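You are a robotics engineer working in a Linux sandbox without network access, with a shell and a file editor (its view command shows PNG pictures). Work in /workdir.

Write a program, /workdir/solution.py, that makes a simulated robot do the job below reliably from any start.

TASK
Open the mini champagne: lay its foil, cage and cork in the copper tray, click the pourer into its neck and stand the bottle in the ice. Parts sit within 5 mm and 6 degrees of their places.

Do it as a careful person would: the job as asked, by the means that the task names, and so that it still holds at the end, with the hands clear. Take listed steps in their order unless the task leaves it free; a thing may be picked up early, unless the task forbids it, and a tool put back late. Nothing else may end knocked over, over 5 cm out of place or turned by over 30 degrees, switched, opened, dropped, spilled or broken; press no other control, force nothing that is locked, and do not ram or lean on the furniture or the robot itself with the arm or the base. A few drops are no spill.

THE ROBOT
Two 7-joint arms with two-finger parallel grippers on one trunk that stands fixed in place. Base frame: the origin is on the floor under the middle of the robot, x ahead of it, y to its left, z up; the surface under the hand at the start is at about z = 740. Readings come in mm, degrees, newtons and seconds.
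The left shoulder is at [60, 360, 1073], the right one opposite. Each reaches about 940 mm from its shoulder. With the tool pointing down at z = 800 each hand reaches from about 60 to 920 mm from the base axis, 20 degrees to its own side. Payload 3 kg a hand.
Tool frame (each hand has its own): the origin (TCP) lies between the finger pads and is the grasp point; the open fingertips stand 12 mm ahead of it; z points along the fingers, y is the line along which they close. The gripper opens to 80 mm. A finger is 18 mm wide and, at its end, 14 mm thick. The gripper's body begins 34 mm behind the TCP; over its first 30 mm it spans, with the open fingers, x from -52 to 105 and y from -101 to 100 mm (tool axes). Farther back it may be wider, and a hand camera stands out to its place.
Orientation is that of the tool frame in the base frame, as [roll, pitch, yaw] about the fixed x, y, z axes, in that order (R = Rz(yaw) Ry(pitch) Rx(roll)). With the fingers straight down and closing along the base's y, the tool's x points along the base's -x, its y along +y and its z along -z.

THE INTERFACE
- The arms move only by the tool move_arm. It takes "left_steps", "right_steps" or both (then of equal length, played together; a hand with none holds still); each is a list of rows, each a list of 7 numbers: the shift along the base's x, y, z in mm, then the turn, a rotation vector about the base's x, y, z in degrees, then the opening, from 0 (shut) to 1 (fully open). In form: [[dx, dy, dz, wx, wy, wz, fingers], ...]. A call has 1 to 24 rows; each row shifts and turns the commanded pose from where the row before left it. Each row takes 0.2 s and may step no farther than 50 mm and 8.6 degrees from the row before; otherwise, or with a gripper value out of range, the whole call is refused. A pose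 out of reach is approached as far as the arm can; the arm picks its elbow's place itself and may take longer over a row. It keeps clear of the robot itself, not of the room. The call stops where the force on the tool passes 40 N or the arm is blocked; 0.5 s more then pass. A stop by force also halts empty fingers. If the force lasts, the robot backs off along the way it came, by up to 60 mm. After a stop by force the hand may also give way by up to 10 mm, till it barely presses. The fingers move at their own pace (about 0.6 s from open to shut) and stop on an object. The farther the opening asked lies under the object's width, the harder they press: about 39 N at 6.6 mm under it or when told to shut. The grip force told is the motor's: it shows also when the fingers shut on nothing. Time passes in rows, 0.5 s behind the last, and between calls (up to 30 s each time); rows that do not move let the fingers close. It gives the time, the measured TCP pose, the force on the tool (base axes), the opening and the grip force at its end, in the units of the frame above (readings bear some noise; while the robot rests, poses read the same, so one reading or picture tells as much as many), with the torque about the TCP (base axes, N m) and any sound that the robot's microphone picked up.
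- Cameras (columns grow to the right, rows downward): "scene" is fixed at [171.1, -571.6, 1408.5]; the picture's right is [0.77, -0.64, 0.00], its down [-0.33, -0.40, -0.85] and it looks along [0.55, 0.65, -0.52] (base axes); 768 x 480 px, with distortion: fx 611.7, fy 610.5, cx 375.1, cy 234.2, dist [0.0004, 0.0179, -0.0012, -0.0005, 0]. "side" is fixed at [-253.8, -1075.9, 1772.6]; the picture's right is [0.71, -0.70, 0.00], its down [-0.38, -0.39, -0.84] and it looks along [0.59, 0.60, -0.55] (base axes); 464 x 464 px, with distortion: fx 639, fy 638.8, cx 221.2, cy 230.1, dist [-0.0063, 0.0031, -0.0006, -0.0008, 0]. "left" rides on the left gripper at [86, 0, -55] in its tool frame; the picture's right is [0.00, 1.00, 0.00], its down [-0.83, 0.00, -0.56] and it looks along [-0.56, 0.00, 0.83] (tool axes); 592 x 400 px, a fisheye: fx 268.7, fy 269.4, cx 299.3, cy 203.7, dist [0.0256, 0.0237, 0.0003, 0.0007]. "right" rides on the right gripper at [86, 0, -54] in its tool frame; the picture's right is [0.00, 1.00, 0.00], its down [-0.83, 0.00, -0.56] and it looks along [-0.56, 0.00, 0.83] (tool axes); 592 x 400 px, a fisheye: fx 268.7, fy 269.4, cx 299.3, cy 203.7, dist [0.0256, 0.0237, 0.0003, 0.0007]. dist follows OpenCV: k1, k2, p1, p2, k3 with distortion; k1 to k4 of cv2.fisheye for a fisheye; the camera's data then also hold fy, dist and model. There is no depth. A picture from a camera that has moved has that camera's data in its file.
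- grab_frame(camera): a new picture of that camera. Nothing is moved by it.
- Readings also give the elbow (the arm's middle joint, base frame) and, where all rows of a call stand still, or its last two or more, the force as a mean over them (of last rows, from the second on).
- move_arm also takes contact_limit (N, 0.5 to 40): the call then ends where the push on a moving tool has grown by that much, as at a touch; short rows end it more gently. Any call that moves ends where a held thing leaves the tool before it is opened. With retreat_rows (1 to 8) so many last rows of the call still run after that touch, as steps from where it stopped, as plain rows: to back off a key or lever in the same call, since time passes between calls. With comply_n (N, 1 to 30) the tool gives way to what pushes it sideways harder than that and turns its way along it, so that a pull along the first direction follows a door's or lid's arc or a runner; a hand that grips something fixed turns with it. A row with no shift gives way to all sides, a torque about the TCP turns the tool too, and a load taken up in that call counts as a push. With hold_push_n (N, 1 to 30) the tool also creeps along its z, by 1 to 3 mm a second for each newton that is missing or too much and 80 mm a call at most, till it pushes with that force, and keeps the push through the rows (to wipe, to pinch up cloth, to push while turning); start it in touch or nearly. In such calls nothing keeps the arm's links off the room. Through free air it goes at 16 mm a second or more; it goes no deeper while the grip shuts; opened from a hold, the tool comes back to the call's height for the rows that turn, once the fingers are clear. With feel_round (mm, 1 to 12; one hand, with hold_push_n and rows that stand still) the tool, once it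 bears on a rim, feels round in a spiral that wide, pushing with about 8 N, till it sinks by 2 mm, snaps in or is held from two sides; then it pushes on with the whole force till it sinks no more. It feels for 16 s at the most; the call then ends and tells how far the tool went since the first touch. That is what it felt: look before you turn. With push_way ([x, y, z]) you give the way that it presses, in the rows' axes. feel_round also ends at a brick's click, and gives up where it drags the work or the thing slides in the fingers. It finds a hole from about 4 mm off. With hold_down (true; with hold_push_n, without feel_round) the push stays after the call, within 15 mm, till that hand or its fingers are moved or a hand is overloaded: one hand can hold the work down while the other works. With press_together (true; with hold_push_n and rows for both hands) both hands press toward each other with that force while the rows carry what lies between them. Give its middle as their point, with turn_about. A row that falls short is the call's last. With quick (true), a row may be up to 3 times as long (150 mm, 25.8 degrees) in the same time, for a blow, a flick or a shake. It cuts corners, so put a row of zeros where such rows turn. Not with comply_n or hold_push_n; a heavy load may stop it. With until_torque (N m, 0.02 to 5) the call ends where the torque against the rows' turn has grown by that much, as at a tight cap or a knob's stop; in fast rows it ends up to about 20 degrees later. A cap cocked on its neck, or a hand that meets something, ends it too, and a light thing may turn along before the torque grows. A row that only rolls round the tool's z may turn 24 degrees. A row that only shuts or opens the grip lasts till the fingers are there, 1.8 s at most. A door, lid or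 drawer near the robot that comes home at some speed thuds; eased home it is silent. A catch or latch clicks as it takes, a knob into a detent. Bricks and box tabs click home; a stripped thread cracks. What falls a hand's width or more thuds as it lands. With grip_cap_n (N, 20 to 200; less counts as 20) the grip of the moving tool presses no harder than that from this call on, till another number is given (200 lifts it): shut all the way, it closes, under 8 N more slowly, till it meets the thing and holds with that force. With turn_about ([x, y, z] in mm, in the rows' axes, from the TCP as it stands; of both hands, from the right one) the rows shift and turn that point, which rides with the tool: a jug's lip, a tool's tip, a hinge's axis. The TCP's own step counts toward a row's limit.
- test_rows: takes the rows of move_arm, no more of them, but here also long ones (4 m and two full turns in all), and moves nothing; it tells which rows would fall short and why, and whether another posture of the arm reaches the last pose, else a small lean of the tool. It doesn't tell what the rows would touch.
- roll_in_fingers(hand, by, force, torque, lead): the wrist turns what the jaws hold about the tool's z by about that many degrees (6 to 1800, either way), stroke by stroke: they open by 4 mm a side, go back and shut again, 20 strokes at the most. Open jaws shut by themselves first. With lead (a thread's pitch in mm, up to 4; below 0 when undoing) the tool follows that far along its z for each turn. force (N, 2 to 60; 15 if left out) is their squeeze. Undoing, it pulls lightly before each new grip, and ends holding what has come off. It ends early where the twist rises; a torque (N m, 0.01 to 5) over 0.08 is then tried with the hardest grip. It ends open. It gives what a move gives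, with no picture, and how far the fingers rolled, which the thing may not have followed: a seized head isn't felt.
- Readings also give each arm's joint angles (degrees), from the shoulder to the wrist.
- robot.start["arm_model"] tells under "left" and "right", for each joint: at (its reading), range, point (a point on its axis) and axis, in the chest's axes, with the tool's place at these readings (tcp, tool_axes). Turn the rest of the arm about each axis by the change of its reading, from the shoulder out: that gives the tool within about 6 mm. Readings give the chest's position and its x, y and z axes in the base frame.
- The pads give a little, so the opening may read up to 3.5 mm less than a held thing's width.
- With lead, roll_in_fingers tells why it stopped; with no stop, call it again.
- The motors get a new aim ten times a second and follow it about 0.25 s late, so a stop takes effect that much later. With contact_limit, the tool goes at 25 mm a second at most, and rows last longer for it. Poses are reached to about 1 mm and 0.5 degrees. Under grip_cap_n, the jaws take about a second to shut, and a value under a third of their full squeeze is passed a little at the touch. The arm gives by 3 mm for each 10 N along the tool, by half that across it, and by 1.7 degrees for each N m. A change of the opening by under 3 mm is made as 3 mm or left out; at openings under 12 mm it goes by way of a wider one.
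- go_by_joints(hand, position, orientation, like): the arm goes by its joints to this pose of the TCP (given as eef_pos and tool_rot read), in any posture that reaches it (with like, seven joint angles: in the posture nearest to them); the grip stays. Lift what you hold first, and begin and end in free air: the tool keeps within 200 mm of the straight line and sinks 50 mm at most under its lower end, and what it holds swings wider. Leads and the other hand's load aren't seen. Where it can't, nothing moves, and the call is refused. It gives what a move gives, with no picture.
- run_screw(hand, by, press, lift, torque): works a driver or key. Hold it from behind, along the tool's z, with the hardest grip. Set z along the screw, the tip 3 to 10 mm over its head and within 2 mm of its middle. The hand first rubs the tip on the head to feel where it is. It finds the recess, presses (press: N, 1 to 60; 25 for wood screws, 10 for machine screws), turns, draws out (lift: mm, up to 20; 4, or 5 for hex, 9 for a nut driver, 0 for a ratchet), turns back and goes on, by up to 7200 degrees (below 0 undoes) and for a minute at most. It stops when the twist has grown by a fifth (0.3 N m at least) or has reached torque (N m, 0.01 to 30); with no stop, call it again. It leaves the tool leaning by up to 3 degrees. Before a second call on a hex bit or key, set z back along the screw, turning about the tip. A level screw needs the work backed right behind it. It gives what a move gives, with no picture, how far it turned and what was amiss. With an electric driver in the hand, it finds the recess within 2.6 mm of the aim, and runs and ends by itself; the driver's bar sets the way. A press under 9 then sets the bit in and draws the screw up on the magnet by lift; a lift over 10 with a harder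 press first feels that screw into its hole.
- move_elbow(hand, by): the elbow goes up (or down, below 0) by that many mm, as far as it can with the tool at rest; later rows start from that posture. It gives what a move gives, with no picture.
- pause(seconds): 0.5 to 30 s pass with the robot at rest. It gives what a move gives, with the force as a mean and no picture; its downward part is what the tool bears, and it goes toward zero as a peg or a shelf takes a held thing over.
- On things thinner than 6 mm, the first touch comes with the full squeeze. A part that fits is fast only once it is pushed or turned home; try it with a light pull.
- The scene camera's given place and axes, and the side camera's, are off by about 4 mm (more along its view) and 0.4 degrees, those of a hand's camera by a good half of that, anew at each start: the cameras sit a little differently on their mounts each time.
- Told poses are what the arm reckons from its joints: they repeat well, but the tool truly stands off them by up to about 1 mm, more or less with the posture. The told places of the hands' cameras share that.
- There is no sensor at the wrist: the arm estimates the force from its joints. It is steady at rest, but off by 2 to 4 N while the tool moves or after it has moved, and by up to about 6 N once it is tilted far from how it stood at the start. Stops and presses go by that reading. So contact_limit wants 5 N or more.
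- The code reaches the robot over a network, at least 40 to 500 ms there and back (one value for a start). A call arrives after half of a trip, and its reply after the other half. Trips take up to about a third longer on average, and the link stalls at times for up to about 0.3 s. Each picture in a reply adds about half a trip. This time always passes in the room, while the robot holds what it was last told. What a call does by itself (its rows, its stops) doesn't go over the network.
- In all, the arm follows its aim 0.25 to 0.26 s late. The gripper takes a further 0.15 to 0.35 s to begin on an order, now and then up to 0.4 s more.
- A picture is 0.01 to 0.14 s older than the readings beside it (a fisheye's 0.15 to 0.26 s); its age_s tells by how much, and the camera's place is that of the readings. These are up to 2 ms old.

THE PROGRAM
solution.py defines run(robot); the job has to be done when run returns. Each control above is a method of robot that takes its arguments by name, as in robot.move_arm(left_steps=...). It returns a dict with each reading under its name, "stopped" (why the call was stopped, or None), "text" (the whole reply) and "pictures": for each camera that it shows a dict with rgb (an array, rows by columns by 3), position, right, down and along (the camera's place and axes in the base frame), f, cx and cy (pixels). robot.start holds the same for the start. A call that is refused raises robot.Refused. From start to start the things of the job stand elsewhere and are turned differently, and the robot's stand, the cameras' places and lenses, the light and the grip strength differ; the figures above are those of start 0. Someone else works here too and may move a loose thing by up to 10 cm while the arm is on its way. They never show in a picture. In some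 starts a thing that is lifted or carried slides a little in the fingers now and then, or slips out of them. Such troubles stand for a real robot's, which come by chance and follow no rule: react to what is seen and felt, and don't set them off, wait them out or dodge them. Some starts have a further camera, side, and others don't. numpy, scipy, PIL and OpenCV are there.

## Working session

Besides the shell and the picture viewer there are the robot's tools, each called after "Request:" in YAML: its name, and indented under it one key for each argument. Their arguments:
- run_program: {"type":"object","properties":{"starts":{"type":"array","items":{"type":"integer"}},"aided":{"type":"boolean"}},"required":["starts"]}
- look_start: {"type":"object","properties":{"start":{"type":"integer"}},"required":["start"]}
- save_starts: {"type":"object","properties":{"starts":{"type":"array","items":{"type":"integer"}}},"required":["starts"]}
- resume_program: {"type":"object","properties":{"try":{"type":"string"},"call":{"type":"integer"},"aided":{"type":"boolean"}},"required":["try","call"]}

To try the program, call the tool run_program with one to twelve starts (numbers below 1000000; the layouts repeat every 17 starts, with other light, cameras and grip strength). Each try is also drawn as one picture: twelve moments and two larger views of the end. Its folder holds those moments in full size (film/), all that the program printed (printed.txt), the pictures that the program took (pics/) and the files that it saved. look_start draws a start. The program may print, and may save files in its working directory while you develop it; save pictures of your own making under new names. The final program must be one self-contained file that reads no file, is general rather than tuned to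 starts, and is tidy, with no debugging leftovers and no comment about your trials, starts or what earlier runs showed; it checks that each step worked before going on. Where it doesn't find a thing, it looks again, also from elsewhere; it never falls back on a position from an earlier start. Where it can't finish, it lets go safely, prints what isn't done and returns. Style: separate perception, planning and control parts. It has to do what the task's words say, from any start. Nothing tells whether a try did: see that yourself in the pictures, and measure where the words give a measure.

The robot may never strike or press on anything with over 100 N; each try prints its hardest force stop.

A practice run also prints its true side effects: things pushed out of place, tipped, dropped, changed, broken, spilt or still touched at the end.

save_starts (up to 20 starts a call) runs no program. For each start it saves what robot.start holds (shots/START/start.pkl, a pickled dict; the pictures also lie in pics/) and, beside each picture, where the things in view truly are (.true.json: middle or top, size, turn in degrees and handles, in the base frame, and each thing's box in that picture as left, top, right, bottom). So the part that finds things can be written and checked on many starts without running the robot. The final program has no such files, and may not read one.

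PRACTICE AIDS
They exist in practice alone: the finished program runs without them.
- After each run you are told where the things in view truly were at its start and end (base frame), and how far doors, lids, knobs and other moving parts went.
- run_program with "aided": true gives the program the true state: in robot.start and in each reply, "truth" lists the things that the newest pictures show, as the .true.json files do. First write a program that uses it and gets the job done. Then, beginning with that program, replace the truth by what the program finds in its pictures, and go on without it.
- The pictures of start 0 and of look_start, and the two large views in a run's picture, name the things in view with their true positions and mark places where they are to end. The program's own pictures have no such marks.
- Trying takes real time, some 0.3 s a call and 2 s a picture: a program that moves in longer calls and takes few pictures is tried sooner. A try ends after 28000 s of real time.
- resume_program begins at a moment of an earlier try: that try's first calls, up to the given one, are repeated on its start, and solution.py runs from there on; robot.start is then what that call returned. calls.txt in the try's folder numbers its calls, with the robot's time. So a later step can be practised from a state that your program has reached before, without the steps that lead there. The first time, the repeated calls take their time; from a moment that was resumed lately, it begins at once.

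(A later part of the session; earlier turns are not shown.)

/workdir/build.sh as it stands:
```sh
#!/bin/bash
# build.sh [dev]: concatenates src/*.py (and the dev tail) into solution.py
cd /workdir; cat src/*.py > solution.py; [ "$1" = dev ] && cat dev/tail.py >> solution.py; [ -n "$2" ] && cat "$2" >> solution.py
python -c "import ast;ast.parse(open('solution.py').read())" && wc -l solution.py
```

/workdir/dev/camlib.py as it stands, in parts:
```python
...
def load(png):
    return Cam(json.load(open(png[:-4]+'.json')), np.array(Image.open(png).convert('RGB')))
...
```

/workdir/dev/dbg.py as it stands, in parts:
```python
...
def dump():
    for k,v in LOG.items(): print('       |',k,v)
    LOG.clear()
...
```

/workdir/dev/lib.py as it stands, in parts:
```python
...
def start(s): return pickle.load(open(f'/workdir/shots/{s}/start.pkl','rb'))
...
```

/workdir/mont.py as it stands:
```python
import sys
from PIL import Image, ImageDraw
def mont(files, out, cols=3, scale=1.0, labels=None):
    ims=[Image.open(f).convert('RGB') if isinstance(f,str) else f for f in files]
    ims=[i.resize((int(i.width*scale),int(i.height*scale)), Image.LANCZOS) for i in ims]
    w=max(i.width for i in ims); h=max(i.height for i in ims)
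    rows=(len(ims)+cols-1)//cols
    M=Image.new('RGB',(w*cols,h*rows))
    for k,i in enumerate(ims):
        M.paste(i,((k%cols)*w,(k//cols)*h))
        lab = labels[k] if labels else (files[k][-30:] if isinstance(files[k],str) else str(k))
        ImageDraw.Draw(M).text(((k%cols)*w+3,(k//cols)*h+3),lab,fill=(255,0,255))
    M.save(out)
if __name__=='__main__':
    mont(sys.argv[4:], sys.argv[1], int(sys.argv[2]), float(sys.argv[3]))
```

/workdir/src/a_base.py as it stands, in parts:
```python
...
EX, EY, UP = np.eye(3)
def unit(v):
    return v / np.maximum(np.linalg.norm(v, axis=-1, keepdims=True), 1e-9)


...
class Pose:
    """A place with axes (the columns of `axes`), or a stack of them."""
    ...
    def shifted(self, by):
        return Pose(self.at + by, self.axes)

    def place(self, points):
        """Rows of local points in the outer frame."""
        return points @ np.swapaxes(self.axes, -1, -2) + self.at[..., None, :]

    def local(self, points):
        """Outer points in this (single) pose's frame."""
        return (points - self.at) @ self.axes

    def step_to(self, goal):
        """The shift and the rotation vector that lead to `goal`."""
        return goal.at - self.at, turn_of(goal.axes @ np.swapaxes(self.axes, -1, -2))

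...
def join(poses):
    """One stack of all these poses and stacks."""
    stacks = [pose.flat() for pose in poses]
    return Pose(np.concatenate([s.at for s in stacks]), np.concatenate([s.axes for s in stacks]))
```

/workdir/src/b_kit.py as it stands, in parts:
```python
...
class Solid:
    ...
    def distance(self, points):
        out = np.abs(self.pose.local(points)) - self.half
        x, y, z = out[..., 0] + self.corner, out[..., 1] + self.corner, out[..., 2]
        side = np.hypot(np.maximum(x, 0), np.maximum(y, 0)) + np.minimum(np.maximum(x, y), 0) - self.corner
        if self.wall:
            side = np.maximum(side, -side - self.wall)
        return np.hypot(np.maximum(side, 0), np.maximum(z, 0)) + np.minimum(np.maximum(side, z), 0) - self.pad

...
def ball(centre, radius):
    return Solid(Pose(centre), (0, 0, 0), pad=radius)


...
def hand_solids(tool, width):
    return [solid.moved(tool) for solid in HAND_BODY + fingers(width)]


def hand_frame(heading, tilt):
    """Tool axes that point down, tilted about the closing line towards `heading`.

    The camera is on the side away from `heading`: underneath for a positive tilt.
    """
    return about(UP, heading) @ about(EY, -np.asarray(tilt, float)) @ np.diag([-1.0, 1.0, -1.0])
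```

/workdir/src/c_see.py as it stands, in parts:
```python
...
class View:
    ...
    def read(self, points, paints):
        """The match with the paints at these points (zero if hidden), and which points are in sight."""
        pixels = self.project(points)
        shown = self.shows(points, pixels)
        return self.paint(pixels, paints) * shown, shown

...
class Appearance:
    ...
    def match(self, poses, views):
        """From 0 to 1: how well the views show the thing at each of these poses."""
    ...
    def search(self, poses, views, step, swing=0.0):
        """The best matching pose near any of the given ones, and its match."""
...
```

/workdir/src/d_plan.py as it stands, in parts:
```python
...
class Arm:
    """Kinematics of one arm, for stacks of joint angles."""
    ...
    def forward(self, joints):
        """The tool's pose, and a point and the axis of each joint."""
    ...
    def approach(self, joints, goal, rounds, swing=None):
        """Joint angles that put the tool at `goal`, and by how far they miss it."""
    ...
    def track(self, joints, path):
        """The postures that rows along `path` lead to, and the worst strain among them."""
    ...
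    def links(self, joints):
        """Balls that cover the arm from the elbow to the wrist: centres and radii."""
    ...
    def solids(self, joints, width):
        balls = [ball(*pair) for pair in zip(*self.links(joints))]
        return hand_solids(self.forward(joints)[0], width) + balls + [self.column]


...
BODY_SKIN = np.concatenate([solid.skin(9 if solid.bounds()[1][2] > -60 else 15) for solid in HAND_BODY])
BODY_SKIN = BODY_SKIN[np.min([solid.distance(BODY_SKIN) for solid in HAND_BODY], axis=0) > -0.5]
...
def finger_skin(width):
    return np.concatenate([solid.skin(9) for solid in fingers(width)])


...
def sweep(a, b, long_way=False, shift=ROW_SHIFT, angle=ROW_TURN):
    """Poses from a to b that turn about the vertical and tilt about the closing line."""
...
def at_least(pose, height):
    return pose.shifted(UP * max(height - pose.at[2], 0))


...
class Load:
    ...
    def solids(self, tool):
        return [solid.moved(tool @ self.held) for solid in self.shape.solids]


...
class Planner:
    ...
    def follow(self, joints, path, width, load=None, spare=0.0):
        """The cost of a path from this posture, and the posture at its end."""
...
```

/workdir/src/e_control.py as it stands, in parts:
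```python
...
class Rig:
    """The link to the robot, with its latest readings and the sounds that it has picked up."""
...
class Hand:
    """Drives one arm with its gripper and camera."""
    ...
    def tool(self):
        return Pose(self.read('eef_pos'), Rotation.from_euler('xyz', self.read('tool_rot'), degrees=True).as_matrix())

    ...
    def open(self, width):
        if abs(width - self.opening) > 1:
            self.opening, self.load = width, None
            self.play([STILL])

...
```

```bash
cd /workdir/dev && cat > q11.py <<'E'
from lib import *
import re
def segs(A,q):
    t,p,a=A.forward(q); return {'col':(A.shoulder*(1,1,0)+740*UP,A.shoulder),'up':(p[1],p[3]),'fore':(p[3],p[5]),'wr':(p[5],t.at-207*t.z),'hand':(t.at-207*t.z,t.at-60*t.z),'fing':(t.at-60*t.z,t.at)}
def sd(a,b):
    P=np.linspace(*a,40); Q=np.linspace(*b,40); return np.linalg.norm(P[:,None]-Q,axis=2).min()
rows=[]
for d in sorted(glob.glob('/workdir/runs/0[23]*')):
    if not os.path.exists(d+'/log.txt') or not os.path.exists(d+'/snaps.pkl'): continue
    st=pickle.load(open(d+'/snaps.pkl','rb'))['start']
    if 'arm_model' not in st: continue
    A={h[0]:Arm(st,h) for h in ('left','right')}; q={h[0]:np.array(st[h+'_joint angles'],float) for h in ('left','right')}
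    L=open(d+'/log.txt').read().splitlines()
    for i,l in enumerate(L):
        m=re.match(r'\s+#(\d+) \d+s ([lr]) .* q\[([^\]]*)\]',l)
        if not m: continue
        q[m[2]]=np.array(m[3].split(),float)
        a,b=segs(A['r'],q['r']),segs(A['l'],q['l'])
        D={(k,j):sd(a[k],b[j]) for k in a for j in b}
        bad=i+1<len(L) and 'out of reach' in L[i+1]
        c,r=A['r'].links(q['r']); gap=min((s.distance(c)-r).min() for s in A['l'].solids(q['l'],60))
        rows.append((d[-11:],m[1],bad,D,gap,q['r'].copy(),q['l'].copy()))
pickle.dump(rows,open('/tmp/rows.pkl','wb'))
keys=list(rows[0][3])
for k in keys:
    ok=[r[3][k] for r in rows if not r[2]]
    if min(ok)<330: print(k,'ok min',np.sort(ok)[[0,3,10,30]].round(),'bad',np.array([r[3][k] for r in rows if r[2]]).round())
print('gap ok',np.sort([r[4] for r in rows if not r[2]])[:60:4].round(),'bad',[round(r[4]) for r in rows if r[2]])
for r in rows:
    if r[2]: print(r[0],r[1],r[5],r[6])
E
OMP_NUM_THREADS=1 python q11.py
```

```text
('col', 'wr') ok min [271. 271. 291. 702.] bad [767. 767. 767. 767. 767. 767. 767. 767. 767. 767.]
('col', 'hand') ok min [262. 262. 282. 679.] bad [728. 728. 728. 728. 728. 728. 728. 728. 728. 728.]
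('col', 'fing') ok min [273. 273. 291. 627.] bad [712. 712. 712. 712. 712. 712. 712. 712. 712. 712.]
('up', 'fore') ok min [302. 304. 318. 384.] bad [469. 469. 468. 467. 468. 468. 467. 467. 468. 467.]
('up', 'wr') ok min [240. 242. 263. 472.] bad [633. 622. 616. 606. 615. 610. 610. 606. 612. 609.]
('up', 'hand') ok min [240. 242. 263. 432.] bad [628. 613. 606. 593. 605. 598. 599. 593. 601. 597.]
('up', 'fing') ok min [273. 273. 292. 431.] bad [608. 593. 585. 572. 584. 577. 578. 572. 580. 576.]
('fore', 'up') ok min [214. 222. 244. 272.] bad [266. 235. 239. 229. 234. 232. 231. 229. 226. 229.]
('fore', 'fore') ok min [214. 222. 235. 246.] bad [239. 233. 236. 227. 232. 230. 229. 227. 224. 227.]
('fore', 'wr') ok min [267. 268. 271. 308.] bad [365. 428. 425. 427. 431. 424. 429. 427. 423. 431.]
('fore', 'hand') ok min [244. 267. 270. 291.] bad [397. 479. 475. 479. 482. 475. 480. 479. 476. 483.]
('fore', 'fing') ok min [199. 228. 257. 272.] bad [393. 478. 473. 476. 480. 472. 478. 476. 474. 480.]
('wr', 'up') ok min [183. 191. 194. 265.] bad [266. 231. 235. 224. 229. 228. 226. 224. 221. 223.]
('wr', 'fore') ok min [155. 182. 189. 218.] bad [223. 221. 224. 214. 220. 217. 216. 214. 210. 215.]
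('wr', 'wr') ok min [220. 241. 279. 301.] bad [320. 384. 380. 381. 386. 377. 383. 381. 376. 385.]
('wr', 'hand') ok min [238. 244. 256. 284.] bad [365. 448. 442. 448. 451. 442. 449. 448. 443. 452.]
('wr', 'fing') ok min [199. 205. 218. 248.] bad [365. 449. 443. 449. 452. 443. 450. 449. 444. 453.]
('hand', 'up') ok min [183. 191. 194. 268.] bad [277. 235. 240. 227. 232. 232. 229. 227. 225. 227.]
('hand', 'fore') ok min [155. 182. 189. 207.] bad [221. 216. 218. 209. 215. 211. 211. 209. 205. 210.]
('hand', 'wr') ok min [204. 209. 216. 219.] bad [249. 289. 287. 285. 290. 283. 287. 285. 281. 288.]
('hand', 'hand') ok min [156. 163. 166. 171.] bad [234. 314. 309. 314. 317. 309. 315. 314. 309. 318.]
('hand', 'fing') ok min [133. 140. 152. 157.] bad [227. 312. 307. 313. 316. 307. 314. 313. 309. 317.]
('fing', 'up') ok min [271. 275. 280. 341.] bad [366. 298. 304. 292. 295. 298. 293. 292. 292. 290.]
('fing', 'fore') ok min [197. 197. 201. 205.] bad [226. 218. 220. 211. 217. 214. 213. 211. 208. 212.]
('fing', 'wr') ok min [197. 197. 201. 205.] bad [241. 264. 263. 260. 265. 259. 262. 260. 256. 262.]
('fing', 'hand') ok min [106. 116. 120. 124.] bad [188. 262. 258. 263. 266. 258. 264. 263. 258. 266.]
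('fing', 'fing') ok min [ 94. 104. 106. 108.] bad [173. 257. 252. 258. 261. 253. 259. 258. 254. 262.]
gap ok [22. 26. 30. 33. 40. 51. 60. 63. 66. 67. 68. 71. 73. 74. 76.] bad [54, 44, 46, 38, 44, 39, 40, 38, 34, 39]
031_start16 47 [ 17.  49.  49.  70. -50.  92. -39.] [ 32.  40. -22. 134. 136.  94.  16.]
031_start16 50 [ 13.  58.  76.  62. -70. 111. -41.] [ 32.  40. -22. 134. 136.  94.  16.]
031_start16 55 [ 13.  60.  78.  61. -72. 113. -40.] [ 32.  40. -22. 134. 136.  94.  16.]
031_start16 60 [ 13.  65.  87.  61. -81. 118. -39.] [ 32.  40. -22. 134. 136.  94.  16.]
031_start16 65 [ 13.  61.  81.  61. -75. 114. -41.] [ 32.  40. -22. 134. 136.  94.  16.]
031_start16 70 [ 13.  63.  83.  61. -77. 116. -40.] [ 32.  40. -22. 134. 136.  94.  16.]
031_start16 75 [ 13.  63.  84.  61. -78. 116. -40.] [ 32.  40. -22. 134. 136.  94.  16.]
031_start16 80 [ 13.  65.  87.  61. -81. 118. -40.] [ 32.  40. -22. 134. 136.  94.  16.]
031_start16 85 [ 13.  62.  82.  62. -76. 115. -40.] [ 32.  40. -22. 134. 136.  94.  16.]
031_start16 90 [ 13.  64.  86.  61. -80. 117. -40.] [ 32.  40. -22. 134. 136.  94.  16.]
```

```bash
cd /workdir && ls runs/031_start16; sed -n 45,50p runs/031_start16/calls.txt | cut -c1-600; cat dev/y4.py; ls dev | tr '\n' ' '
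```

```text
calls.txt
film
film.png
log.txt
pics
printed.txt
snaps.pkl
solution.py
45 90.3 s move_arm
46 94.3 s move_arm
47 99.3 s move_arm
48 104.2 s go_by_joints
49 105.5 s go_by_joints
50 109.3 s move_arm

def run(robot):
    np.set_printoptions(precision=1, suppress=True, linewidth=200)
    rig=Rig(robot); h=Hand(rig,'right'); l=Hand(rig,'left')
    if h.tool.at[2]>900:
        h.opening=0; h.open(42); h.move_to(h.tool.shifted(UP*(946-h.tool.at[2]))); h.close(200)
        z0=h.tool.at[2]; l0=l.tool.at[2]
        print('F0',z0,h.width,h.read('force'),l.read('force'))
        for i in range(22):
            r=h.play([[0,0,2,0,0,0]]+[STILL]*2); print(2*i+2,f"{h.tool.at[2]-z0:.1f} L {l.tool.at[2]-l0:.1f}",h.read('force')[2],l.read('force')[2],h.width,r,rig.sounds,end=' | ')
            if r or rig.sounds: break
        return
    def where(t):
        r=robot.grab_frame(camera='right'); c=[x for x in r['truth'] if x['name']=='wire cage'][0]; print(t,h.tool.at,h.read('force'),h.width,c['centre'],c['yaw'],c['tilt'])
    where('start'); a=h.tool
    h.back_off(-49); where('down'); h.back_off(20); where('up'); h.back_off(-20)
    h.move_to(h.tool.shifted(-2*UP)); where('pressed'); h.back_off(22); where('up'); h.back_off(-20)
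    h.close(20); where('closed'); h.open(47); where('open'); h.back_off(20); where('up'); h.back_off(-20)
    h.move_to(h.tool.shifted(-4*UP)); where('pressed4'); h.back_off(24); where('up')
cal.pkl camlib.py cmp.py col.py dbg.py ed.py f1.py f2.py fing.py fit0.py hand.py k1.py k2.py kin.py lay.py leaf.py leaf2.py lib.py mount.py p1.py p2.py p3.py p4.py p5.py p6.py prof.py q1.py q10.py q11.py q1all.sh q2.py q3.py q4.py q5.py q6.py q7.py q8.py q9.py reach.py room.py sect.npy sect.pkl tail.py v.py v1.py v2.py v3.py v4.py w1.py w2.py w3.py w4.py w5.py w6.py w7.py w8.py x1.py x2.py x3.py x4.py x5.py x6.py x7.py x8.py x9.py xlib.py y1.py y2.py y3.py y4.py 
```

```bash
cd /workdir && cat > dev/y5.py <<'E'

def run(robot):
    np.set_printoptions(precision=1, suppress=True, linewidth=200)
    rig=Rig(robot); h=Hand(rig,'right'); l=Hand(rig,'left')
    def rows(path):
        poses=join([h.tool]+path); return [[*map(float,s),0.6] for s in np.hstack(poses[:-1].step_to(poses[1:]))]
    goal=Pose((572,151,989),hand_frame(110,-22))
    r=robot.test_rows(right_steps=rows(sweep(h.tool,at_least(goal,1080))+sweep(at_least(goal,1080),goal)))
    print({k:v for k,v in r.items() if k in('text','stopped')}, list(r))
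    print(h.follow(sweep(h.tool,at_least(goal,1080))+sweep(at_least(goal,1080),goal))); print(rig.reading['text'])
E
./build.sh x dev/y5.py
```

```text
2051 solution.py
```

Request:
resume_program:
  try: "031_start16"
  call: 46
  aided: true

```text
start 16: the program ran to its end; ended at 98 s after 2 calls; force stops 0; side effects: mini is still touched; picture: runs/036_start16/film.png
truly, at the start (base frame, mm): chiller tray middle [772.0, -69.0, 788.0], turned 58.0 degrees; mini champagne bottle middle [771.0, 153.0, 835.0], turned 82.0 degrees; gold foil middle [771.0, 153.0, 932.0], turned 82.0 degrees; copper pourer middle [585.0, -40.0, 777.0], turned -90.0 degrees
truly, at the end (base frame, mm): chiller tray middle [730.0, -82.0, 788.0], turned 58.0 degrees; mini champagne bottle middle [577.0, 135.0, 835.0], turned 86.0 degrees; gold foil middle [576.0, 135.0, 932.0], turned 86.0 degrees; copper pourer middle [585.0, -40.0, 777.0], turned -90.0 degrees
{'stopped': None, 'text': 'right hand would fall short: row 15, 16, 17, 18, 19 (row 15: the arm would meet the other arm; short by 12.0 mm and 2.0 degrees; no clear posture reaches the last pose from here; it does with the tool turned by [14.0, 5.0, 0.0] degrees about the base axes)'} ['stopped', 'text', 'right hand would fall short', 'truth', 'pictures']
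the pose is out of reach
time: 97.9
left_eef_pos: [578.4, 133.0, 823.6]
left_tool_rot: [-32.9, -89.9, 152.8]
left_force: [3.0, -1.5, 5.2]
left_moment: [0.37, -0.04, 0.09]
left_width: 55.6
left_grip_force: 34.5
left_joint angles: [31.5, 40.1, -21.8, 133.6, 135.9, 94.1, 15.6]
left_elbow: [300.0, 248.9, 1264.9]
right_eef_pos: [570.1, 105.5, 1079.0]
right_tool_rot: [179.8, -20.0, -76.3]
right_force: [-0.2, 0.7, -1.9]
right_moment: [-0.19, -0.02, -0.15]
right_width: 54.6
right_grip_force: 0.1
right_joint angles: [34.5, 36.4, 19.8, 65.6, -27.0, 92.8, -49.9]
right_elbow: [250.0, -195.0, 1281.1]
right hand out of reach, approached as far as the arm can: row 15 (row 15: the arm would meet the other arm; short by 12.0 mm and 2.0 degrees)
right joints allow a turn about the tool's z of: [0.0, -160.0]
chest position: [-0.1, 0.0, 1072.9]
chest axes: [[1.0, 0.0001, 0.0], [-0.0001, 1.0, -0.0001], [0.0, 0.0001, 1.0]]
```

```bash
cd /workdir/dev && cat > q12.py <<'E'
from lib import *
rows=pickle.load(open('/tmp/rows.pkl','rb')); st=start(16); A={h[0]:Arm(st,h) for h in ('left','right')}
seen=set()
for r in rows+[('x','1',True,None,0,np.array([34.5, 36.4, 19.8, 65.6, -27.0, 92.8, -49.9]),np.array([31.5, 40.1, -21.8, 133.6, 135.9, 94.1, 15.6]))]:
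    c,rad=A['r'].links(r[5]); d,rd=A['l'].links(r[6]); G=np.linalg.norm(c[:,None]-d,axis=2)-rad[:,None]-rd
    tr=A['r'].forward(r[5])[0]; tl=A['l'].forward(r[6])[0]
    hg=min(s.distance(tr.place(BODY_SKIN)).min() for s in [ball(*p) for p in zip(d,rd)])
    hh=min(s.distance(tr.place(BODY_SKIN)).min() for s in hand_solids(tl,56))
    key=(r[0],round(G.min()/6),round(hg/6),r[2])
    if (G.min()<75 or hg<60) and key not in seen:
        seen.add(key); i,j=np.unravel_index(G.argmin(),G.shape); print(r[0],r[1],r[2],'balls',G.min().round(),i,j,'hand-links',hg.round(),'hand-hand',hh.round(),r[5],r[6])
E
OMP_NUM_THREADS=1 python q12.py | cut -c1-200
```

```text
/020_start3 31 False balls 66.0 9 3 hand-links 25.0 hand-hand 88.0 [  25.   26.   22.  101.  -18.   42. -155.] [ 36.  41. -26. 134. 138.  96.  18.]
/020_start3 34 False balls 85.0 9 3 hand-links 39.0 hand-hand 139.0 [  20.   12.   25.  116.  -13.   39. -158.] [ 36.  41. -26. 134. 138.  96.  18.]
/020_start3 35 False balls 79.0 9 3 hand-links 32.0 hand-hand 141.0 [  39.   11.    6.  116.   -7.   38. -161.] [ 36.  41. -26. 134. 138.  96.  18.]
/020_start3 39 False balls 78.0 9 3 hand-links 40.0 hand-hand 43.0 [  41.   30.    3.   99.   -8.   37. -160.] [ 36.  41. -26. 134. 138.  96.  18.]
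/020_start3 40 False balls 68.0 9 3 hand-links 30.0 hand-hand 39.0 [  42.   30.    3.  100.   -8.   36. -160.] [ 36.  41. -26. 134. 138.  96.  18.]
/020_start3 41 False balls 78.0 9 3 hand-links 37.0 hand-hand 89.0 [  40.   26.    4.   98.   -7.   42. -161.] [ 36.  41. -26. 134. 138.  96.  18.]
/020_start3 57 False balls 68.0 8 3 hand-links 40.0 hand-hand 118.0 [45. 28.  0. 88. -6. 58. 48.] [ 36.  41. -26. 134. 138.  96.  18.]
/020_start3 58 False balls 65.0 9 3 hand-links 37.0 hand-hand 92.0 [45. 29.  0. 90. -6. 56. 48.] [ 36.  41. -26. 134. 138.  96.  18.]
/020_start3 62 False balls 81.0 9 3 hand-links 48.0 hand-hand 40.0 [44. 34.  0. 90. -6. 51. 48.] [ 36.  41. -26. 134. 138.  96.  18.]
/020_start3 63 False balls 81.0 9 3 hand-links 47.0 hand-hand 43.0 [44. 34.  0. 90. -6. 50. 48.] [ 36.  41. -26. 134. 138.  96.  18.]
/023_start3 29 False balls 71.0 9 3 hand-links 32.0 hand-hand 84.0 [  25.   26.   21.  101.  -19.   41. -154.] [ 37.  41. -26. 134. 138.  96.  18.]
/023_start3 32 False balls 63.0 9 3 hand-links 22.0 hand-hand 86.0 [  25.   26.   22.  101.  -18.   42. -154.] [ 37.  41. -26. 134. 138.  96.  18.]
/023_start3 33 False balls 77.0 9 3 hand-links 38.0 hand-hand 35.0 [  26.   32.   20.   99.  -22.   38. -152.] [ 37.  41. -26. 134. 138.  96.  18.]
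/023_start3 35 False balls 70.0 9 3 hand-links 26.0 hand-hand 100.0 [  25.   27.   22.   97.  -19.   44. -154.] [ 37.  41. -26. 134. 138.  96.  18.]
/023_start3 46 False balls 84.0 8 3 hand-links 36.0 hand-hand 88.0 [46. 55. -6. 43.  6. 97.  2.] [ 37.  41. -26. 134. 138.  96.  18.]
/023_start3 51 False balls 87.0 8 3 hand-links 49.0 hand-hand 31.0 [48. 50. -9. 60.  7. 86.  0.] [ 37.  41. -26. 134. 138.  96.  18.]
/023_start3 52 False balls 81.0 8 3 hand-links 41.0 hand-hand 84.0 [48. 49. -9. 54.  7. 93.  0.] [ 37.  41. -26. 134. 138.  96.  18.]
/023_start3 64 False balls 131.0 9 3 hand-links 49.0 hand-hand 131.0 [ 14.  17.  26. 126. -24.  -6.  11.] [ 37.  41. -26. 134. 138.  96.  18.]
/023_start3 69 False balls 124.0 9 4 hand-links 59.0 hand-hand 30.0 [ 36.  33.   5. 117. -17. -16.   9.] [ 37.  41. -26. 134. 138.  96.  18.]
/023_start3 73 False balls 106.0 9 3 hand-links 41.0 hand-hand 84.0 [ 58.  22. -15. 125.  -2. -12.  11.] [ 37.  41. -26. 134. 138.  96.  18.]
/023_start3 77 False balls 99.0 9 4 hand-links 51.0 hand-hand 29.0 [ 55.  31. -12. 118.  -2. -12.  12.] [ 37.  41. -26. 134. 138.  96.  18.]
/023_start3 79 False balls 99.0 9 3 hand-links 45.0 hand-hand 60.0 [ 54.  26. -12. 118.  -3.  -8.  11.] [ 37.  41. -26. 134. 138.  96.  18.]
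/024_start0 118 False balls 59.0 9 3 hand-links 60.0 hand-hand 93.0 [  35.   28.   13.   93.  -24.   55. -100.] [ 22.  38. -12. 133. 133.  89.  12.]
/024_start0 121 False balls 66.0 9 4 hand-links 61.0 hand-hand 45.0 [ 35.  33.  12.  93. -26.  50. -99.] [ 22.  38. -12. 133. 133.  89.  12.]
/024_start3 29 False balls 71.0 9 3 hand-links 32.0 hand-hand 90.0 [  25.   26.   21.  101.  -19.   41. -154.] [ 37.  42. -27. 134. 138.  97.  18.]
/024_start3 32 False balls 62.0 9 3 hand-links 23.0 hand-hand 91.0 [  25.   26.   22.  101.  -19.   42. -154.] [ 37.  42. -27. 134. 138.  97.  18.]
/024_start3 33 False balls 75.0 9 3 hand-links 38.0 hand-hand 47.0 [  26.   32.   20.   98.  -22.   38. -153.] [ 37.  42. -27. 134. 138.  97.  18.]
/024_start3 34 False balls 74.0 9 3 hand-links 36.0 hand-hand 37.0 [  28.   32.   18.   99.  -20.   38. -153.] [ 37.  42. -27. 134. 138.  97.  18.]
/024_start3 48 False balls 84.0 8 3 hand-links 41.0 hand-hand 90.0 [46. 54. -6. 45.  6. 96.  2.] [ 37.  42. -27. 134. 138.  97.  18.]
/024_start3 51 False balls 74.0 8 3 hand-links 41.0 hand-hand 94.0 [ 50.  30.  -8.  89.   1.  71. -18.] [ 37.  42. -27. 134. 138.  97.  18.]
/024_start3 54 False balls 94.0 8 3 hand-links 51.0 hand-hand 100.0 [46. 54. -8. 44.  8. 96.  1.] [ 37.  42. -27. 134. 138.  97.  18.]
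/024_start3 57 False balls 85.0 8 3 hand-links 53.0 hand-hand 98.0 [ 49.  30.  -8.  89.   1.  71. -18.] [ 37.  42. -27. 134. 138.  97.  18.]
/024_start3 60 False balls 94.0 8 3 hand-links 54.0 hand-hand 91.0 [46. 54. -8. 45.  7. 96.  1.] [ 37.  42. -27. 134. 138.  97.  18.]
/024_start3 64 False balls 77.0 8 3 hand-links 43.0 hand-hand 49.0 [48. 49. -8. 60.  7. 85.  1.] [ 37.  42. -27. 134. 138.  97.  18.]
/024_start3 66 False balls 81.0 8 3 hand-links 45.0 hand-hand 85.0 [47. 48. -7. 56.  6. 92.  1.] [ 37.  42. -27. 134. 138.  97.  18.]
/024_start3 79 False balls 108.0 9 3 hand-links 40.0 hand-hand 97.0 [ 52.  21.  -5. 126.  14. -13.  -7.] [ 37.  42. -27. 134. 138.  97.  18.]
/024_start3 82 False balls 117.0 9 3 hand-links 53.0 hand-hand 87.0 [ 51.  22.  -5. 126.  14. -12.  -7.] [ 37.  42. -27. 134. 138.  97.  18.]
/024_start3 83 False balls 112.0 9 4 hand-links 58.0 hand-hand 42.0 [ 49.  30.  -4. 117.  13. -12.  -6.] [ 37.  42. -27. 134. 138.  97.  18.]
/024_start3 85 False balls 102.0 9 3 hand-links 46.0 hand-hand 67.0 [ 51.  26.  -6. 118.  13.  -8.  -6.] [ 37.  42. -27. 134. 138.  97.  18.]
/024_start3 143 False balls 87.0 8 3 hand-links 57.0 hand-hand 72.0 [36. 36.  9. 84. -6. 61. 87.] [ 37.  42. -27. 134. 138.  97.  18.]
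/024_start3 144 False balls 78.0 8 3 hand-links 57.0 hand-hand 59.0 [37. 37.  9. 84. -7. 61. 87.] [ 37.  42. -27. 134. 138.  97.  18.]
/024_start6 61 False balls 87.0 8 3 hand-links 35.0 hand-hand 92.0 [ 47.  54. -14.  45.   4.  95. -29.] [ 31.  46. -20. 118. 129.  91.  23.]
/024_start6 67 False balls 77.0 8 3 hand-links 51.0 hand-hand 89.0 [ 49.  48. -14.  57.   0.  86. -45.] [ 31.  46. -20. 118. 129.  91.  23.]
/024_start6 72 False balls 74.0 8 3 hand-links 49.0 hand-hand 83.0 [ 49.  46. -13.  61.  -1.  85. -45.] [ 31.  46. -20. 118. 129.  91.  23.]
/024_start6 90 False balls 119.0 9 4 hand-links 57.0 hand-hand 37.0 [ 50.  32. -13. 116.  -7. -12.  16.] [ 31.  46. -20. 118. 129.  91.  23.]
/024_start6 92 False balls 119.0 9 3 hand-links 55.0 hand-hand 74.0 [ 50.  26. -13. 117.  -7.  -8.  15.] [ 31.  46. -20. 118. 129.  91.  23.]
/024_start6 145 False balls 114.0 8 3 hand-links 58.0 hand-hand 84.0 [36. 36.  3. 80. -2. 63. 76.] [ 31.  46. -20. 118. 129.  91.  23.]
/026_start2 51 False balls 119.0 8 3 hand-links 53.0 hand-hand 114.0 [30. 37. 14. 77.  7. 71. 73.] [ 37.  42. -27. 134. 138.  96.  18.]
/026_start2 62 False balls 87.0 8 3 hand-links 42.0 hand-hand 100.0 [ 31.  42.  19.  68. -13.  78.   3.] [ 37.  42. -27. 134. 138.  96.  18.]
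/026_start2 65 False balls 89.0 9 3 hand-links 39.0 hand-hand 131.0 [26. 26. 21. 91. -9. 72.  3.] [ 37.  42. -27. 134. 138.  96.  18.]
/026_start2 67 False balls 76.0 9 3 hand-links 33.0 hand-hand 98.0 [  43.   24.    1.  102.   -1.   39. -175.] [ 37.  42. -27. 134. 138.  96.  18.]
/026_start2 71 False balls 78.0 9 3 hand-links 39.0 hand-hand 54.0 [  43.   30.    1.   99.   -2.   36. -175.] [ 37.  42. -27. 134. 138.  96.  18.]
/026_start2 73 False balls 75.0 9 3 hand-links 31.0 hand-hand 95.0 [  44.   27.    0.   97.   -1.   41. -175.] [ 37.  42. -27. 134. 138.  96.  18.]
/026_start2 86 False balls 104.0 9 1 hand-links 49.0 hand-hand 163.0 [ 42.   6.  -4. 129. -82.   6.  88.] [ 37.  42. -27. 134. 138.  96.  18.]
/026_start2 87 False balls 81.0 9 3 hand-links 28.0 hand-hand 84.0 [ 38.  21.   1. 114. -87.   7.  93.] [ 37.  42. -27. 134. 138.  96.  18.]
/026_start2 90 False balls 79.0 9 3 hand-links 26.0 hand-hand 81.0 [ 38.  22.   1. 113. -86.   6.  93.] [ 37.  42. -27. 134. 138.  96.  18.]
/026_start2 93 False balls 71.0 9 3 hand-links 26.0 hand-hand 62.0 [ 36.  26.   3. 108. -79.   7.  84.] [ 37.  42. -27. 134. 138.  96.  18.]
/026_start7 189 False balls 56.0 9 1 hand-links 60.0 hand-hand 154.0 [ 39.  10.   9. 113. -62.  63. -68.] [ 19.  45. -10. 115. 122.  85.  21.]
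/026_start7 190 False balls 22.0 9 4 hand-links 44.0 hand-hand 33.0 [ 43.  30.   3. 100. -68.  57. -62.] [ 19.  45. -10. 115. 122.  85.  21.]
/026_start7 193 False balls 73.0 9 4 hand-links 80.0 hand-hand 14.0 [ 40.  37.   0.  96. -70.  52. -61.] [ 19.  45. -10. 115. 122.  85.  21.]
/026_start7 195 False balls 62.0 9 4 hand-links 78.0 hand-hand 16.0 [ 40.  36.   1.  96. -70.  53. -62.] [ 19.  45. -10. 115. 122.  85.  21.]
/026_start9 61 False balls 57.0 8 3 hand-links 42.0 hand-hand 94.0 [ 24.  64.  59.  46. -62.  97. -49.] [ 27.  42. -21. 127. 133.  92.  18.]
/026_start9 64 False balls 71.0 8 3 hand-links 53.0 hand-hand 89.0 [ 22.  72.  76.  42. -79. 104. -48.] [ 27.  42. -21. 127. 133.  92.  18.]
/026_start9 65 False balls 60.0 9 5 hand-links 57.0 hand-hand 29.0 [ 17.  74.  74.  52. -78.  99. -45.] [ 27.  42. -21. 127. 133.  92.  18.]
/026_start9 66 False balls 68.0 9 5 hand-links 62.0 hand-hand 33.0 [ 17.  74.  74.  51. -78.  99. -45.] [ 27.  42. -21. 127. 133.  92.  18.]
/026_start9 67 False balls 67.0 8 3 hand-links 50.0 hand-hand 82.0 [ 20.  72.  77.  46. -79. 104. -48.] [ 27.  42. -21. 127. 133.  92.  18.]
/026_start9 82 False balls 128.0 9 3 hand-links 57.0 hand-hand 87.0 [ 47.  27.  -9. 115. -30.  -8.  32.] [ 27.  42. -21. 127. 133.  92.  18.]
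/026_start9 86 False balls 127.0 9 3 hand-links 57.0 hand-hand 87.0 [ 45.  27.  -7. 114. -30.  -7.  31.] [ 27.  42. -21. 127. 133.  92.  18.]
/026_start9 89 False balls 115.0 9 3 hand-links 52.0 hand-hand 62.0 [ 41.  32.  -2. 106. -29.  -4.  29.] [ 27.  42. -21. 127. 133.  92.  18.]
/026_start9 143 False balls 102.0 8 3 hand-links 51.0 hand-hand 75.0 [35. 46. 12. 64. -9. 70. 36.] [ 27.  42. -21. 127. 133.  92.  18.]
/026_start9 146 False balls 101.0 8 3 hand-links 50.0 hand-hand 78.0 [35. 45. 12. 65. -9. 71. 36.] [ 27.  42. -21. 127. 133.  92.  18.]
/026_start9 152 False balls 110.0 8 3 hand-links 59.0 hand-hand 40.0 [35. 47. 11. 67. -9. 67. 36.] [ 27.  42. -21. 127. 133.  92.  18.]
/026_start9 156 False balls 92.0 8 3 hand-links 39.0 hand-hand 91.0 [36. 45. 12. 63. -9. 73. 36.] [ 27.  42. -21. 127. 133.  92.  18.]
/026_start9 158 False balls 96.0 8 3 hand-links 43.0 hand-hand 117.0 [36. 44. 12. 61. -8. 76. 36.] [ 27.  42. -21. 127. 133.  92.  18.]
/031_start1 79 False balls 124.0 9 3 hand-links 54.0 hand-hand 94.0 [ 61.  22. -24. 126.  -6. -12.  18.] [ 33.  46. -21. 118. 130.  90.  23.]
/031_start1 98 False balls 115.0 9 4 hand-links 60.0 hand-hand 38.0 [ 54.  31. -18. 117.  -6. -11.  18.] [ 33.  46. -21. 118. 130.  90.  23.]
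/031_start1 109 False balls 129.0 9 3 hand-links 59.0 hand-hand 92.0 [ 59.  22. -22. 126.  -4. -12.  16.] [ 33.  46. -21. 118. 130.  90.  23.]
031_start13 59 False balls 70.0 9 3 hand-links 47.0 hand-hand 91.0 [  24.   32.   19.   89.  -38.   53. -100.] [ 30.  50. -19. 109. 130.  87.  26.]
031_start13 63 False balls 67.0 9 3 hand-links 45.0 hand-hand 82.0 [ 24.  32.  19.  90. -38.  53. -99.] [ 30.  50. -19. 109. 130.  87.  26.]
031_start13 64 False balls 76.0 9 4 hand-links 52.0 hand-hand 27.0 [ 24.  38.  17.  88. -39.  50. -99.] [ 30.  50. -19. 109. 130.  87.  26.]
031_start13 78 False balls 142.0 8 3 hand-links 57.0 hand-hand 89.0 [32. 50.  6. 53. -4. 84.  6.] [ 30.  50. -19. 109. 130.  87.  26.]
031_start13 82 False balls 140.0 8 4 hand-links 56.0 hand-hand 40.0 [31. 50.  6. 60. -4. 78.  6.] [ 30.  50. -19. 109. 130.  87.  26.]
031_start16 47 True balls 54.0 9 3 hand-links 44.0 hand-hand 87.0 [ 17.  49.  49.  70. -50.  92. -39.] [ 32.  40. -22. 134. 136.  94.  16.]
031_start16 49 False balls 26.0 9 3 hand-links 32.0 hand-hand 181.0 [ 49.  11.   3. 103. -20.  80. -53.] [ 32.  40. -22. 134. 136.  94.  16.]
031_start16 50 True balls 44.0 9 3 hand-links 18.0 hand-hand 168.0 [ 13.  58.  76.  62. -70. 111. -41.] [ 32.  40. -22. 134. 136.  94.  16.]
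031_start16 51 False balls 32.0 9 3 hand-links 39.0 hand-hand 183.0 [-11.  52.  89.  94. -62. 107. -29.] [ 32.  40. -22. 134. 136.  94.  16.]
031_start16 55 True balls 46.0 9 3 hand-links 19.0 hand-hand 162.0 [ 13.  60.  78.  61. -72. 113. -40.] [ 32.  40. -22. 134. 136.  94.  16.]
031_start16 59 False balls 33.0 9 3 hand-links 40.0 hand-hand 186.0 [ 49.  11.   2. 103. -20.  79. -53.] [ 32.  40. -22. 134. 136.  94.  16.]
031_start16 60 True balls 38.0 9 3 hand-links 10.0 hand-hand 168.0 [ 13.  65.  87.  61. -81. 118. -39.] [ 32.  40. -22. 134. 136.  94.  16.]
031_start16 66 False balls 30.0 9 3 hand-links 36.0 hand-hand 187.0 [-10.  58.  94.  93. -68. 112. -28.] [ 32.  40. -22. 134. 136.  94.  16.]
031_start16 69 False balls 40.0 9 3 hand-links 45.0 hand-hand 197.0 [ 49.  10.   2. 103. -20.  79. -53.] [ 32.  40. -22. 134. 136.  94.  16.]
031_start16 70 True balls 39.0 9 3 hand-links 14.0 hand-hand 162.0 [ 13.  63.  83.  61. -77. 116. -40.] [ 32.  40. -22. 134. 136.  94.  16.]
031_start16 89 False balls 40.0 9 3 hand-links 45.0 hand-hand 197.0 [ 50.  10.   1. 103. -20.  79. -53.] [ 32.  40. -22. 134. 136.  94.  16.]
031_start16 91 False balls 51.0 9 3 hand-links 59.0 hand-hand 199.0 [-18.  65. 103. 104. -70. 117. -21.] [ 32.  40. -22. 134. 136.  94.  16.]
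031_start16 94 False balls 66.0 9 1 hand-links 78.0 hand-hand 236.0 [-18.  65. 103. 104. -70. 117. -21.] [ 29.  39. -27. 141. 128. 101.  13.]
/031_start4 106 False balls 115.0 8 3 hand-links 59.0 hand-hand 44.0 [34. 53. 13. 56. -5. 77. 44.] [ 30.  43. -24. 127. 134.  94.  19.]
/031_start4 122 False balls 114.0 9 3 hand-links 46.0 hand-hand 118.0 [ 42.  22.  -2. 116. -20.  -3.  22.] [ 30.  43. -24. 127. 134.  94.  19.]
/031_start4 123 False balls 123.0 9 3 hand-links 54.0 hand-hand 87.0 [ 47.  27.  -8. 116. -21.  -9.  23.] [ 30.  43. -24. 127. 134.  94.  19.]
/031_start4 127 False balls 124.0 9 3 hand-links 57.0 hand-hand 85.0 [ 45.  27.  -6. 116. -22.  -8.  22.] [ 30.  43. -24. 127. 134.  94.  19.]
/031_start4 129 False balls 106.0 9 4 hand-links 53.0 hand-hand 37.0 [ 44.  36.  -4. 106. -21.  -8.  22.] [ 30.  43. -24. 127. 134.  94.  19.]
/031_start4 137 False balls 126.0 9 3 hand-links 59.0 hand-hand 85.0 [ 44.  27.  -5. 116. -21.  -8.  21.] [ 30.  43. -24. 127. 134.  94.  19.]
/031_start4 153 False balls 116.0 9 3 hand-links 43.0 hand-hand 97.0 [ 47.  26.  -7. 116. -19. -10.  20.] [ 30.  43. -24. 127. 134.  94.  19.]
/031_start4 160 False balls 111.0 9 4 hand-links 57.0 hand-hand 41.0 [ 44.  35.  -4. 107. -18.  -7.  19.] [ 30.  43. -24. 127. 134.  94.  19.]
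/031_start4 175 False balls 118.0 9 3 hand-links 51.0 hand-hand 86.0 [ 48.  27.  -8. 116. -17.  -8.  20.] [ 30.  43. -24. 127. 134.  94.  19.]
/031_start4 182 False balls 89.0 9 3 hand-links 36.0 hand-hand 77.0 [ 39.  27.  -1. 106. -76.   6.  82.] [ 30.  43. -24. 127. 134.  94.  19.]
/031_start4 187 False balls 92.0 9 4 hand-links 51.0 hand-hand 27.0 [ 38.  36.  -1.  98. -74.   4.  79.] [ 30.  43. -24. 127. 134.  94.  19.]
/031_start4 190 False balls 84.0 9 4 hand-links 37.0 hand-hand 37.0 [ 38.  35.   0.  98. -74.   4.  78.] [ 30.  43. -24. 127. 134.  94.  19.]
/031_start4 191 False balls 93.0 9 4 hand-links 54.0 hand-hand 25.0 [ 37.  36.   0.  98. -72.   5.  77.] [ 30.  43. -24. 127. 134.  94.  19.]
/031_start4 192 False balls 100.0 9 3 hand-links 44.0 hand-hand 83.0 [ 38.  26.  -1. 108. -75.   4.  80.] [ 30.  43. -24. 127. 134.  94.  19.]
/031_start4 193 False balls 96.0 9 3 hand-links 41.0 hand-hand 79.0 [ 39.  27.  -2. 106. -76.   4.  82.] [ 30.  43. -24. 127. 134.  94.  19.]
/031_start4 197 False balls 81.0 9 4 hand-links 41.0 hand-hand 27.0 [ 40.  36.  -2.  98. -75.   5.  82.] [ 30.  43. -24. 127. 134.  94.  19.]
/031_start4 212 False balls 95.0 9 3 hand-links 36.0 hand-hand 87.0 [ 41.  26.  -4. 107. -77.   3.  82.] [ 30.  43. -24. 127. 134.  94.  19.]
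/031_start4 217 False balls 81.0 9 4 hand-links 39.0 hand-hand 29.0 [ 40.  36.  -2.  98. -72.   4.  79.] [ 30.  43. -24. 127. 134.  94.  19.]
/031_start4 222 False balls 87.0 9 3 hand-links 28.0 hand-hand 87.0 [ 41.  26.  -3. 107. -75.   4.  81.] [ 30.  43. -24. 127. 134.  94.  19.]
/031_start7 64 False balls 74.0 9 3 hand-links 58.0 hand-hand 92.0 [ 33.  31.   8.  89. -31.  55. -94.] [ 23.  49.  -9. 108. 126.  81.  23.]
x 1 True balls 74.0 9 3 hand-links 42.0 hand-hand 171.0 [ 34.5  36.4  19.8  65.6 -27.   92.8 -49.9] [ 31.5  40.1 -21.8 133.6 135.9  94.1  15.6]
```

```bash
cd /workdir && cat > dev/y5.py <<'E'

def run(robot):
    import pickle,re
    rig=Rig(robot); h=Hand(rig,'right'); l=Hand(rig,'left'); rng=np.random.default_rng(1); out=[]
    c,rad=l.arm.links(l.joints)
    for n in range(220):
        ax=hand_frame(rng.uniform(-50,170),rng.uniform(-65,60))
        tgt=[c[3],c[4],c[8],c[9],l.tool.at+(0,0,60),c[5]][n%6]+rng.normal(0,30,3)+(0,0,-60)
        a=Pose(tgt+(rng.uniform(60,200),-330,rng.uniform(0,160)),ax); b=Pose(tgt+(rng.uniform(0,100),0,0),ax)
        p1=sweep(h.tool,a); p2=sweep(a,b,shift=15)
        P,_=h.arm.track(h.joints,p1)
        if P is None: continue
        path=[p1[len(p1)//2],a]+p2[:22]
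        poses=join([h.tool]+path); rows=[[*map(float,s),0.6] for s in np.hstack(poses[:-1].step_to(poses[1:]))]
        try: t=robot.test_rows(right_steps=rows)['text']
        except robot.Refused as e: t='refused '+str(e)
        out.append((np.array(poses.at),np.array(poses.axes),t,P[-1]))
    pickle.dump((out,l.joints),open('t.pkl','wb')); print(len(out),[o[2][:150] for o in out[:6]])
E
./build.sh x dev/y5.py
```

```text
2059 solution.py
```

Request:
resume_program:
  try: "031_start16"
  call: 46
  aided: true

```text
start 16: the program ran to its end; ended at 106 s after 191 calls; force stops 0; side effects: mini is still touched; picture: runs/037_start16/film.png
truly, at the start (base frame, mm): chiller tray middle [772.0, -69.0, 788.0], turned 58.0 degrees; mini champagne bottle middle [771.0, 153.0, 835.0], turned 82.0 degrees; gold foil middle [771.0, 153.0, 932.0], turned 82.0 degrees; copper pourer middle [585.0, -40.0, 777.0], turned -90.0 degrees
truly, at the end (base frame, mm): chiller tray middle [730.0, -82.0, 788.0], turned 58.0 degrees; mini champagne bottle middle [577.0, 135.0, 835.0], turned 86.0 degrees; gold foil middle [577.0, 134.0, 932.0], turned 86.0 degrees; copper pourer middle [585.0, -40.0, 777.0], turned -90.0 degrees
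191 ['right hand would fall short: row 24 (row 24: the arm would meet the other arm; short by 12.0 mm and 0.0 degrees; no clear posture reaches the last pos', 'right hand would fall short: row 4, 5, 6, 7, 8, 9, 10, 11, 12, 13, 14, 15, 16, 17, 18, 19, 20, 21, 22, 23, 24 (row 4: the arm is stretched; short by 7', 'right hand would fall short: row 20, 21, 22, 23, 24 (row 20: the arm would meet the other arm; short by 14.0 mm and 0.0 degrees; no clear posture reac', 'right hand would fall short: row 23, 24 (row 23: the arm would meet the other arm; short by 15.0 mm and 0.0 degrees; no clear posture reaches the last', 'every row is in reach', 'right hand would fall short: row 23, 24 (row 23: the arm would meet the other arm; short by 7.0 mm and 0.0 degrees; no clear posture reaches the last ']
```

```bash
cd /workdir/dev && cat > q13.py <<'E'
from lib import *
import re
out,ql=pickle.load(open('/workdir/runs/037_start16/t.pkl','rb')); st=start(16); R=Arm(st,'right'); L=Arm(st,'left')
d,rd=L.links(ql); tl,pl,_=L.forward(ql); fore=np.linspace(pl[3],pl[5],30)
print(Counter(re.search(r'\(row \d+: ([^;]*)',o[2])[1] if '(row' in o[2] else o[2][:30] for o in out))
res=[]
for at,ax,t,q in out:
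    m=re.search(r'\(row (\d+): the arm would meet the other arm; short by ([\d.]+)',t)
    if not m or int(m[1])<4: continue
    k=int(m[1]); P=Pose(at,ax); tool=P[k].shifted(unit(at[k-1]-at[k])*float(m[2]))
    q=R.approach(q,tool,30)[0]; c,r=R.links(q); G=np.linalg.norm(c[:,None]-d,axis=2)-r[:,None]-rd; i,j=np.unravel_index(G.argmin(),G.shape)
    pts=tool.place(np.vstack([BODY_SKIN,finger_skin(48)])); D=np.linalg.norm(pts[:,None]-d,axis=2)-rd; a,b=np.unravel_index(D.argmin(),D.shape)
    H=np.min([s.distance(pts) for s in hand_solids(tl,56)],axis=0)
    res.append((min(G.min(),D.min(),H.min()),f'links {G.min():4.0f} {i}{j} hand-links {D.min():4.0f} {b} {tool.local(pts[a]).round().astype(int)} hand-hand {H.min():4.0f} {tool.local(pts[H.argmin()]).round().astype(int)}'))
print(len(res),np.percentile([r[0] for r in res],[0,10,25,50,75,90,100]))
for r in sorted(res)[::-1][:22]: print(r[1])
E
OMP_NUM_THREADS=1 python q13.py | cut -c1-200
```

```text
Counter({'the arm would meet the other arm': 137, 'every row is in reach': 28, 'the arm is stretched': 26})
136 [-44.92 -20.39 -11.56  -6.2    2.47  10.02  49.6 ]
links   50 83 hand-links   92 4 [ -28   95 -150] hand-hand  163 [-52  16 -72]
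links   44 83 hand-links   74 3 [ -31   31 -207] hand-hand  164 [-52  -8 -45]
links   35 93 hand-links   41 3 [ -42   14 -193] hand-hand  243 [-52 -16 -45]
links   31 83 hand-links   64 4 [ -24   37 -207] hand-hand  164 [ -44    0 -136]
links   75 83 hand-links   28 3 [ -28   95 -150] hand-hand  202 [-52  16 -45]
links   26 91 hand-links   36 1 [  42  -14 -207] hand-hand  251 [ 95  13 -48]
links   65 98 hand-links   99 8 [ -44    0 -207] hand-hand   18 [ -24  -37 -207]
links   17 93 hand-links   22 3 [ -42  -14 -193] hand-hand  220 [-52 -16 -45]
links   16 93 hand-links   58 4 [ -42  -14 -207] hand-hand  170 [ -32 -101 -110]
links   14 91 hand-links   41 3 [ -28  -95 -150] hand-hand  260 [ -25 -101  -52]
links   80 97 hand-links   96 7 [ -42   14 -207] hand-hand   13 [-52  16 -72]
links   50 93 hand-links   12 3 [ -28   95 -150] hand-hand  199 [-52   8 -45]
links   11 91 hand-links   18 3 [  28   95 -150] hand-hand  177 [ 17 101 -34]
links  144 83 hand-links   10 3 [ 95 -13 -48] hand-hand  246 [-9 31 12]
links   12 95 hand-links   43 6 [ -44    0 -207] hand-hand   10 [ -44    0 -108]
links  107 91 hand-links    9 3 [ 95  13 -48] hand-hand  249 [ 9 39 12]
links   27 91 hand-links    9 3 [  32   87 -110] hand-hand  205 [ 9 39 12]
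links   97 91 hand-links    9 3 [103  13 -59] hand-hand  244 [ 9 39 12]
links   30 83 hand-links    8 4 [-32  72 -85] hand-hand   57 [  9 -50 -12]
links   54 91 hand-links    8 3 [-52 -16 -81] hand-hand  215 [ -9 -39  12]
links   73 81 hand-links    7 3 [ 17 101 -34] hand-hand  284 [ 95 -13 -48]
links   45 83 hand-links    7 4 [-52  16 -45] hand-hand  118 [  9 -24  12]
```

```bash
cd /workdir/dev && cat > q14.py <<'E'
from lib import *
st=start(16); R=Arm(st,'right'); L=Arm(st,'left'); ql=np.array([31.5, 40.1, -21.8, 133.6, 135.9, 94.1, 15.6])
d,rd=L.links(ql); tl,pl,al=L.forward(ql); print('L elbow',pl[3].round(),'p4',pl[4].round(),'wrist',pl[5].round(),'balls',d[3].round(),d[4].round())
for q in ([34.5, 36.4, 19.8, 65.6, -27.0, 92.8, -49.9],[17,49,49,70,-50,92,-39],[13,58,76,62,-70,111,-41],[13,65,87,61,-81,118,-39],[49,11,3,103,-20,80,-53]):
    q=np.array(q,float); t,p,a=R.forward(q); c,r=R.links(q); G=np.linalg.norm(c[:,None]-d,axis=2)-r[:,None]-rd
    print(t.at.round(),'wrist',p[5].round(),'L ball 0,1,3,4 in tool',t.local(d[[0,1,3,4]]).round().astype(int).tolist(),G.min(1).round()[5:])
E
OMP_NUM_THREADS=1 python q14.py | cut -c1-250
```

```text
L elbow [ 299.  249. 1265.] p4 [455. 300. 908.] wrist [455. 300. 908.] balls [ 395.  242. 1196.] [ 412.  258. 1115.]
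[ 570.  106. 1079.] wrist [ 501.  107. 1293.] L ball 0,1,3,4 in tool [[-170, 203, -274], [-86, 256, -214], [-124, 138, -169], [-163, 118, -96]] [211. 191. 139.  75.  74.]
[577. 111. 995.] wrist [ 518.  108. 1212.] L ball 0,1,3,4 in tool [[-131, 203, -358], [-49, 258, -298], [-87, 141, -252], [-127, 122, -180]] [213. 179. 123.  60.  53.]
[ 555.  126. 1079.] wrist [ 494.  121. 1296.] L ball 0,1,3,4 in tool [[-156, 165, -279], [-80, 229, -219], [-108, 110, -170], [-147, 89, -98]] [217. 180. 122.  63.  44.]
[ 548.  129. 1080.] wrist [ 490.  127. 1298.] L ball 0,1,3,4 in tool [[-146, 163, -278], [-71, 226, -216], [-101, 107, -169], [-141, 85, -97]] [208. 173. 116.  58.  37.]
[ 459.   45. 1074.] wrist [ 386.   52. 1287.] L ball 0,1,3,4 in tool [[-189, 49, -303], [-116, 113, -240], [-142, -7, -194], [-183, -30, -122]] [211. 177. 123.  59.  27.]
```

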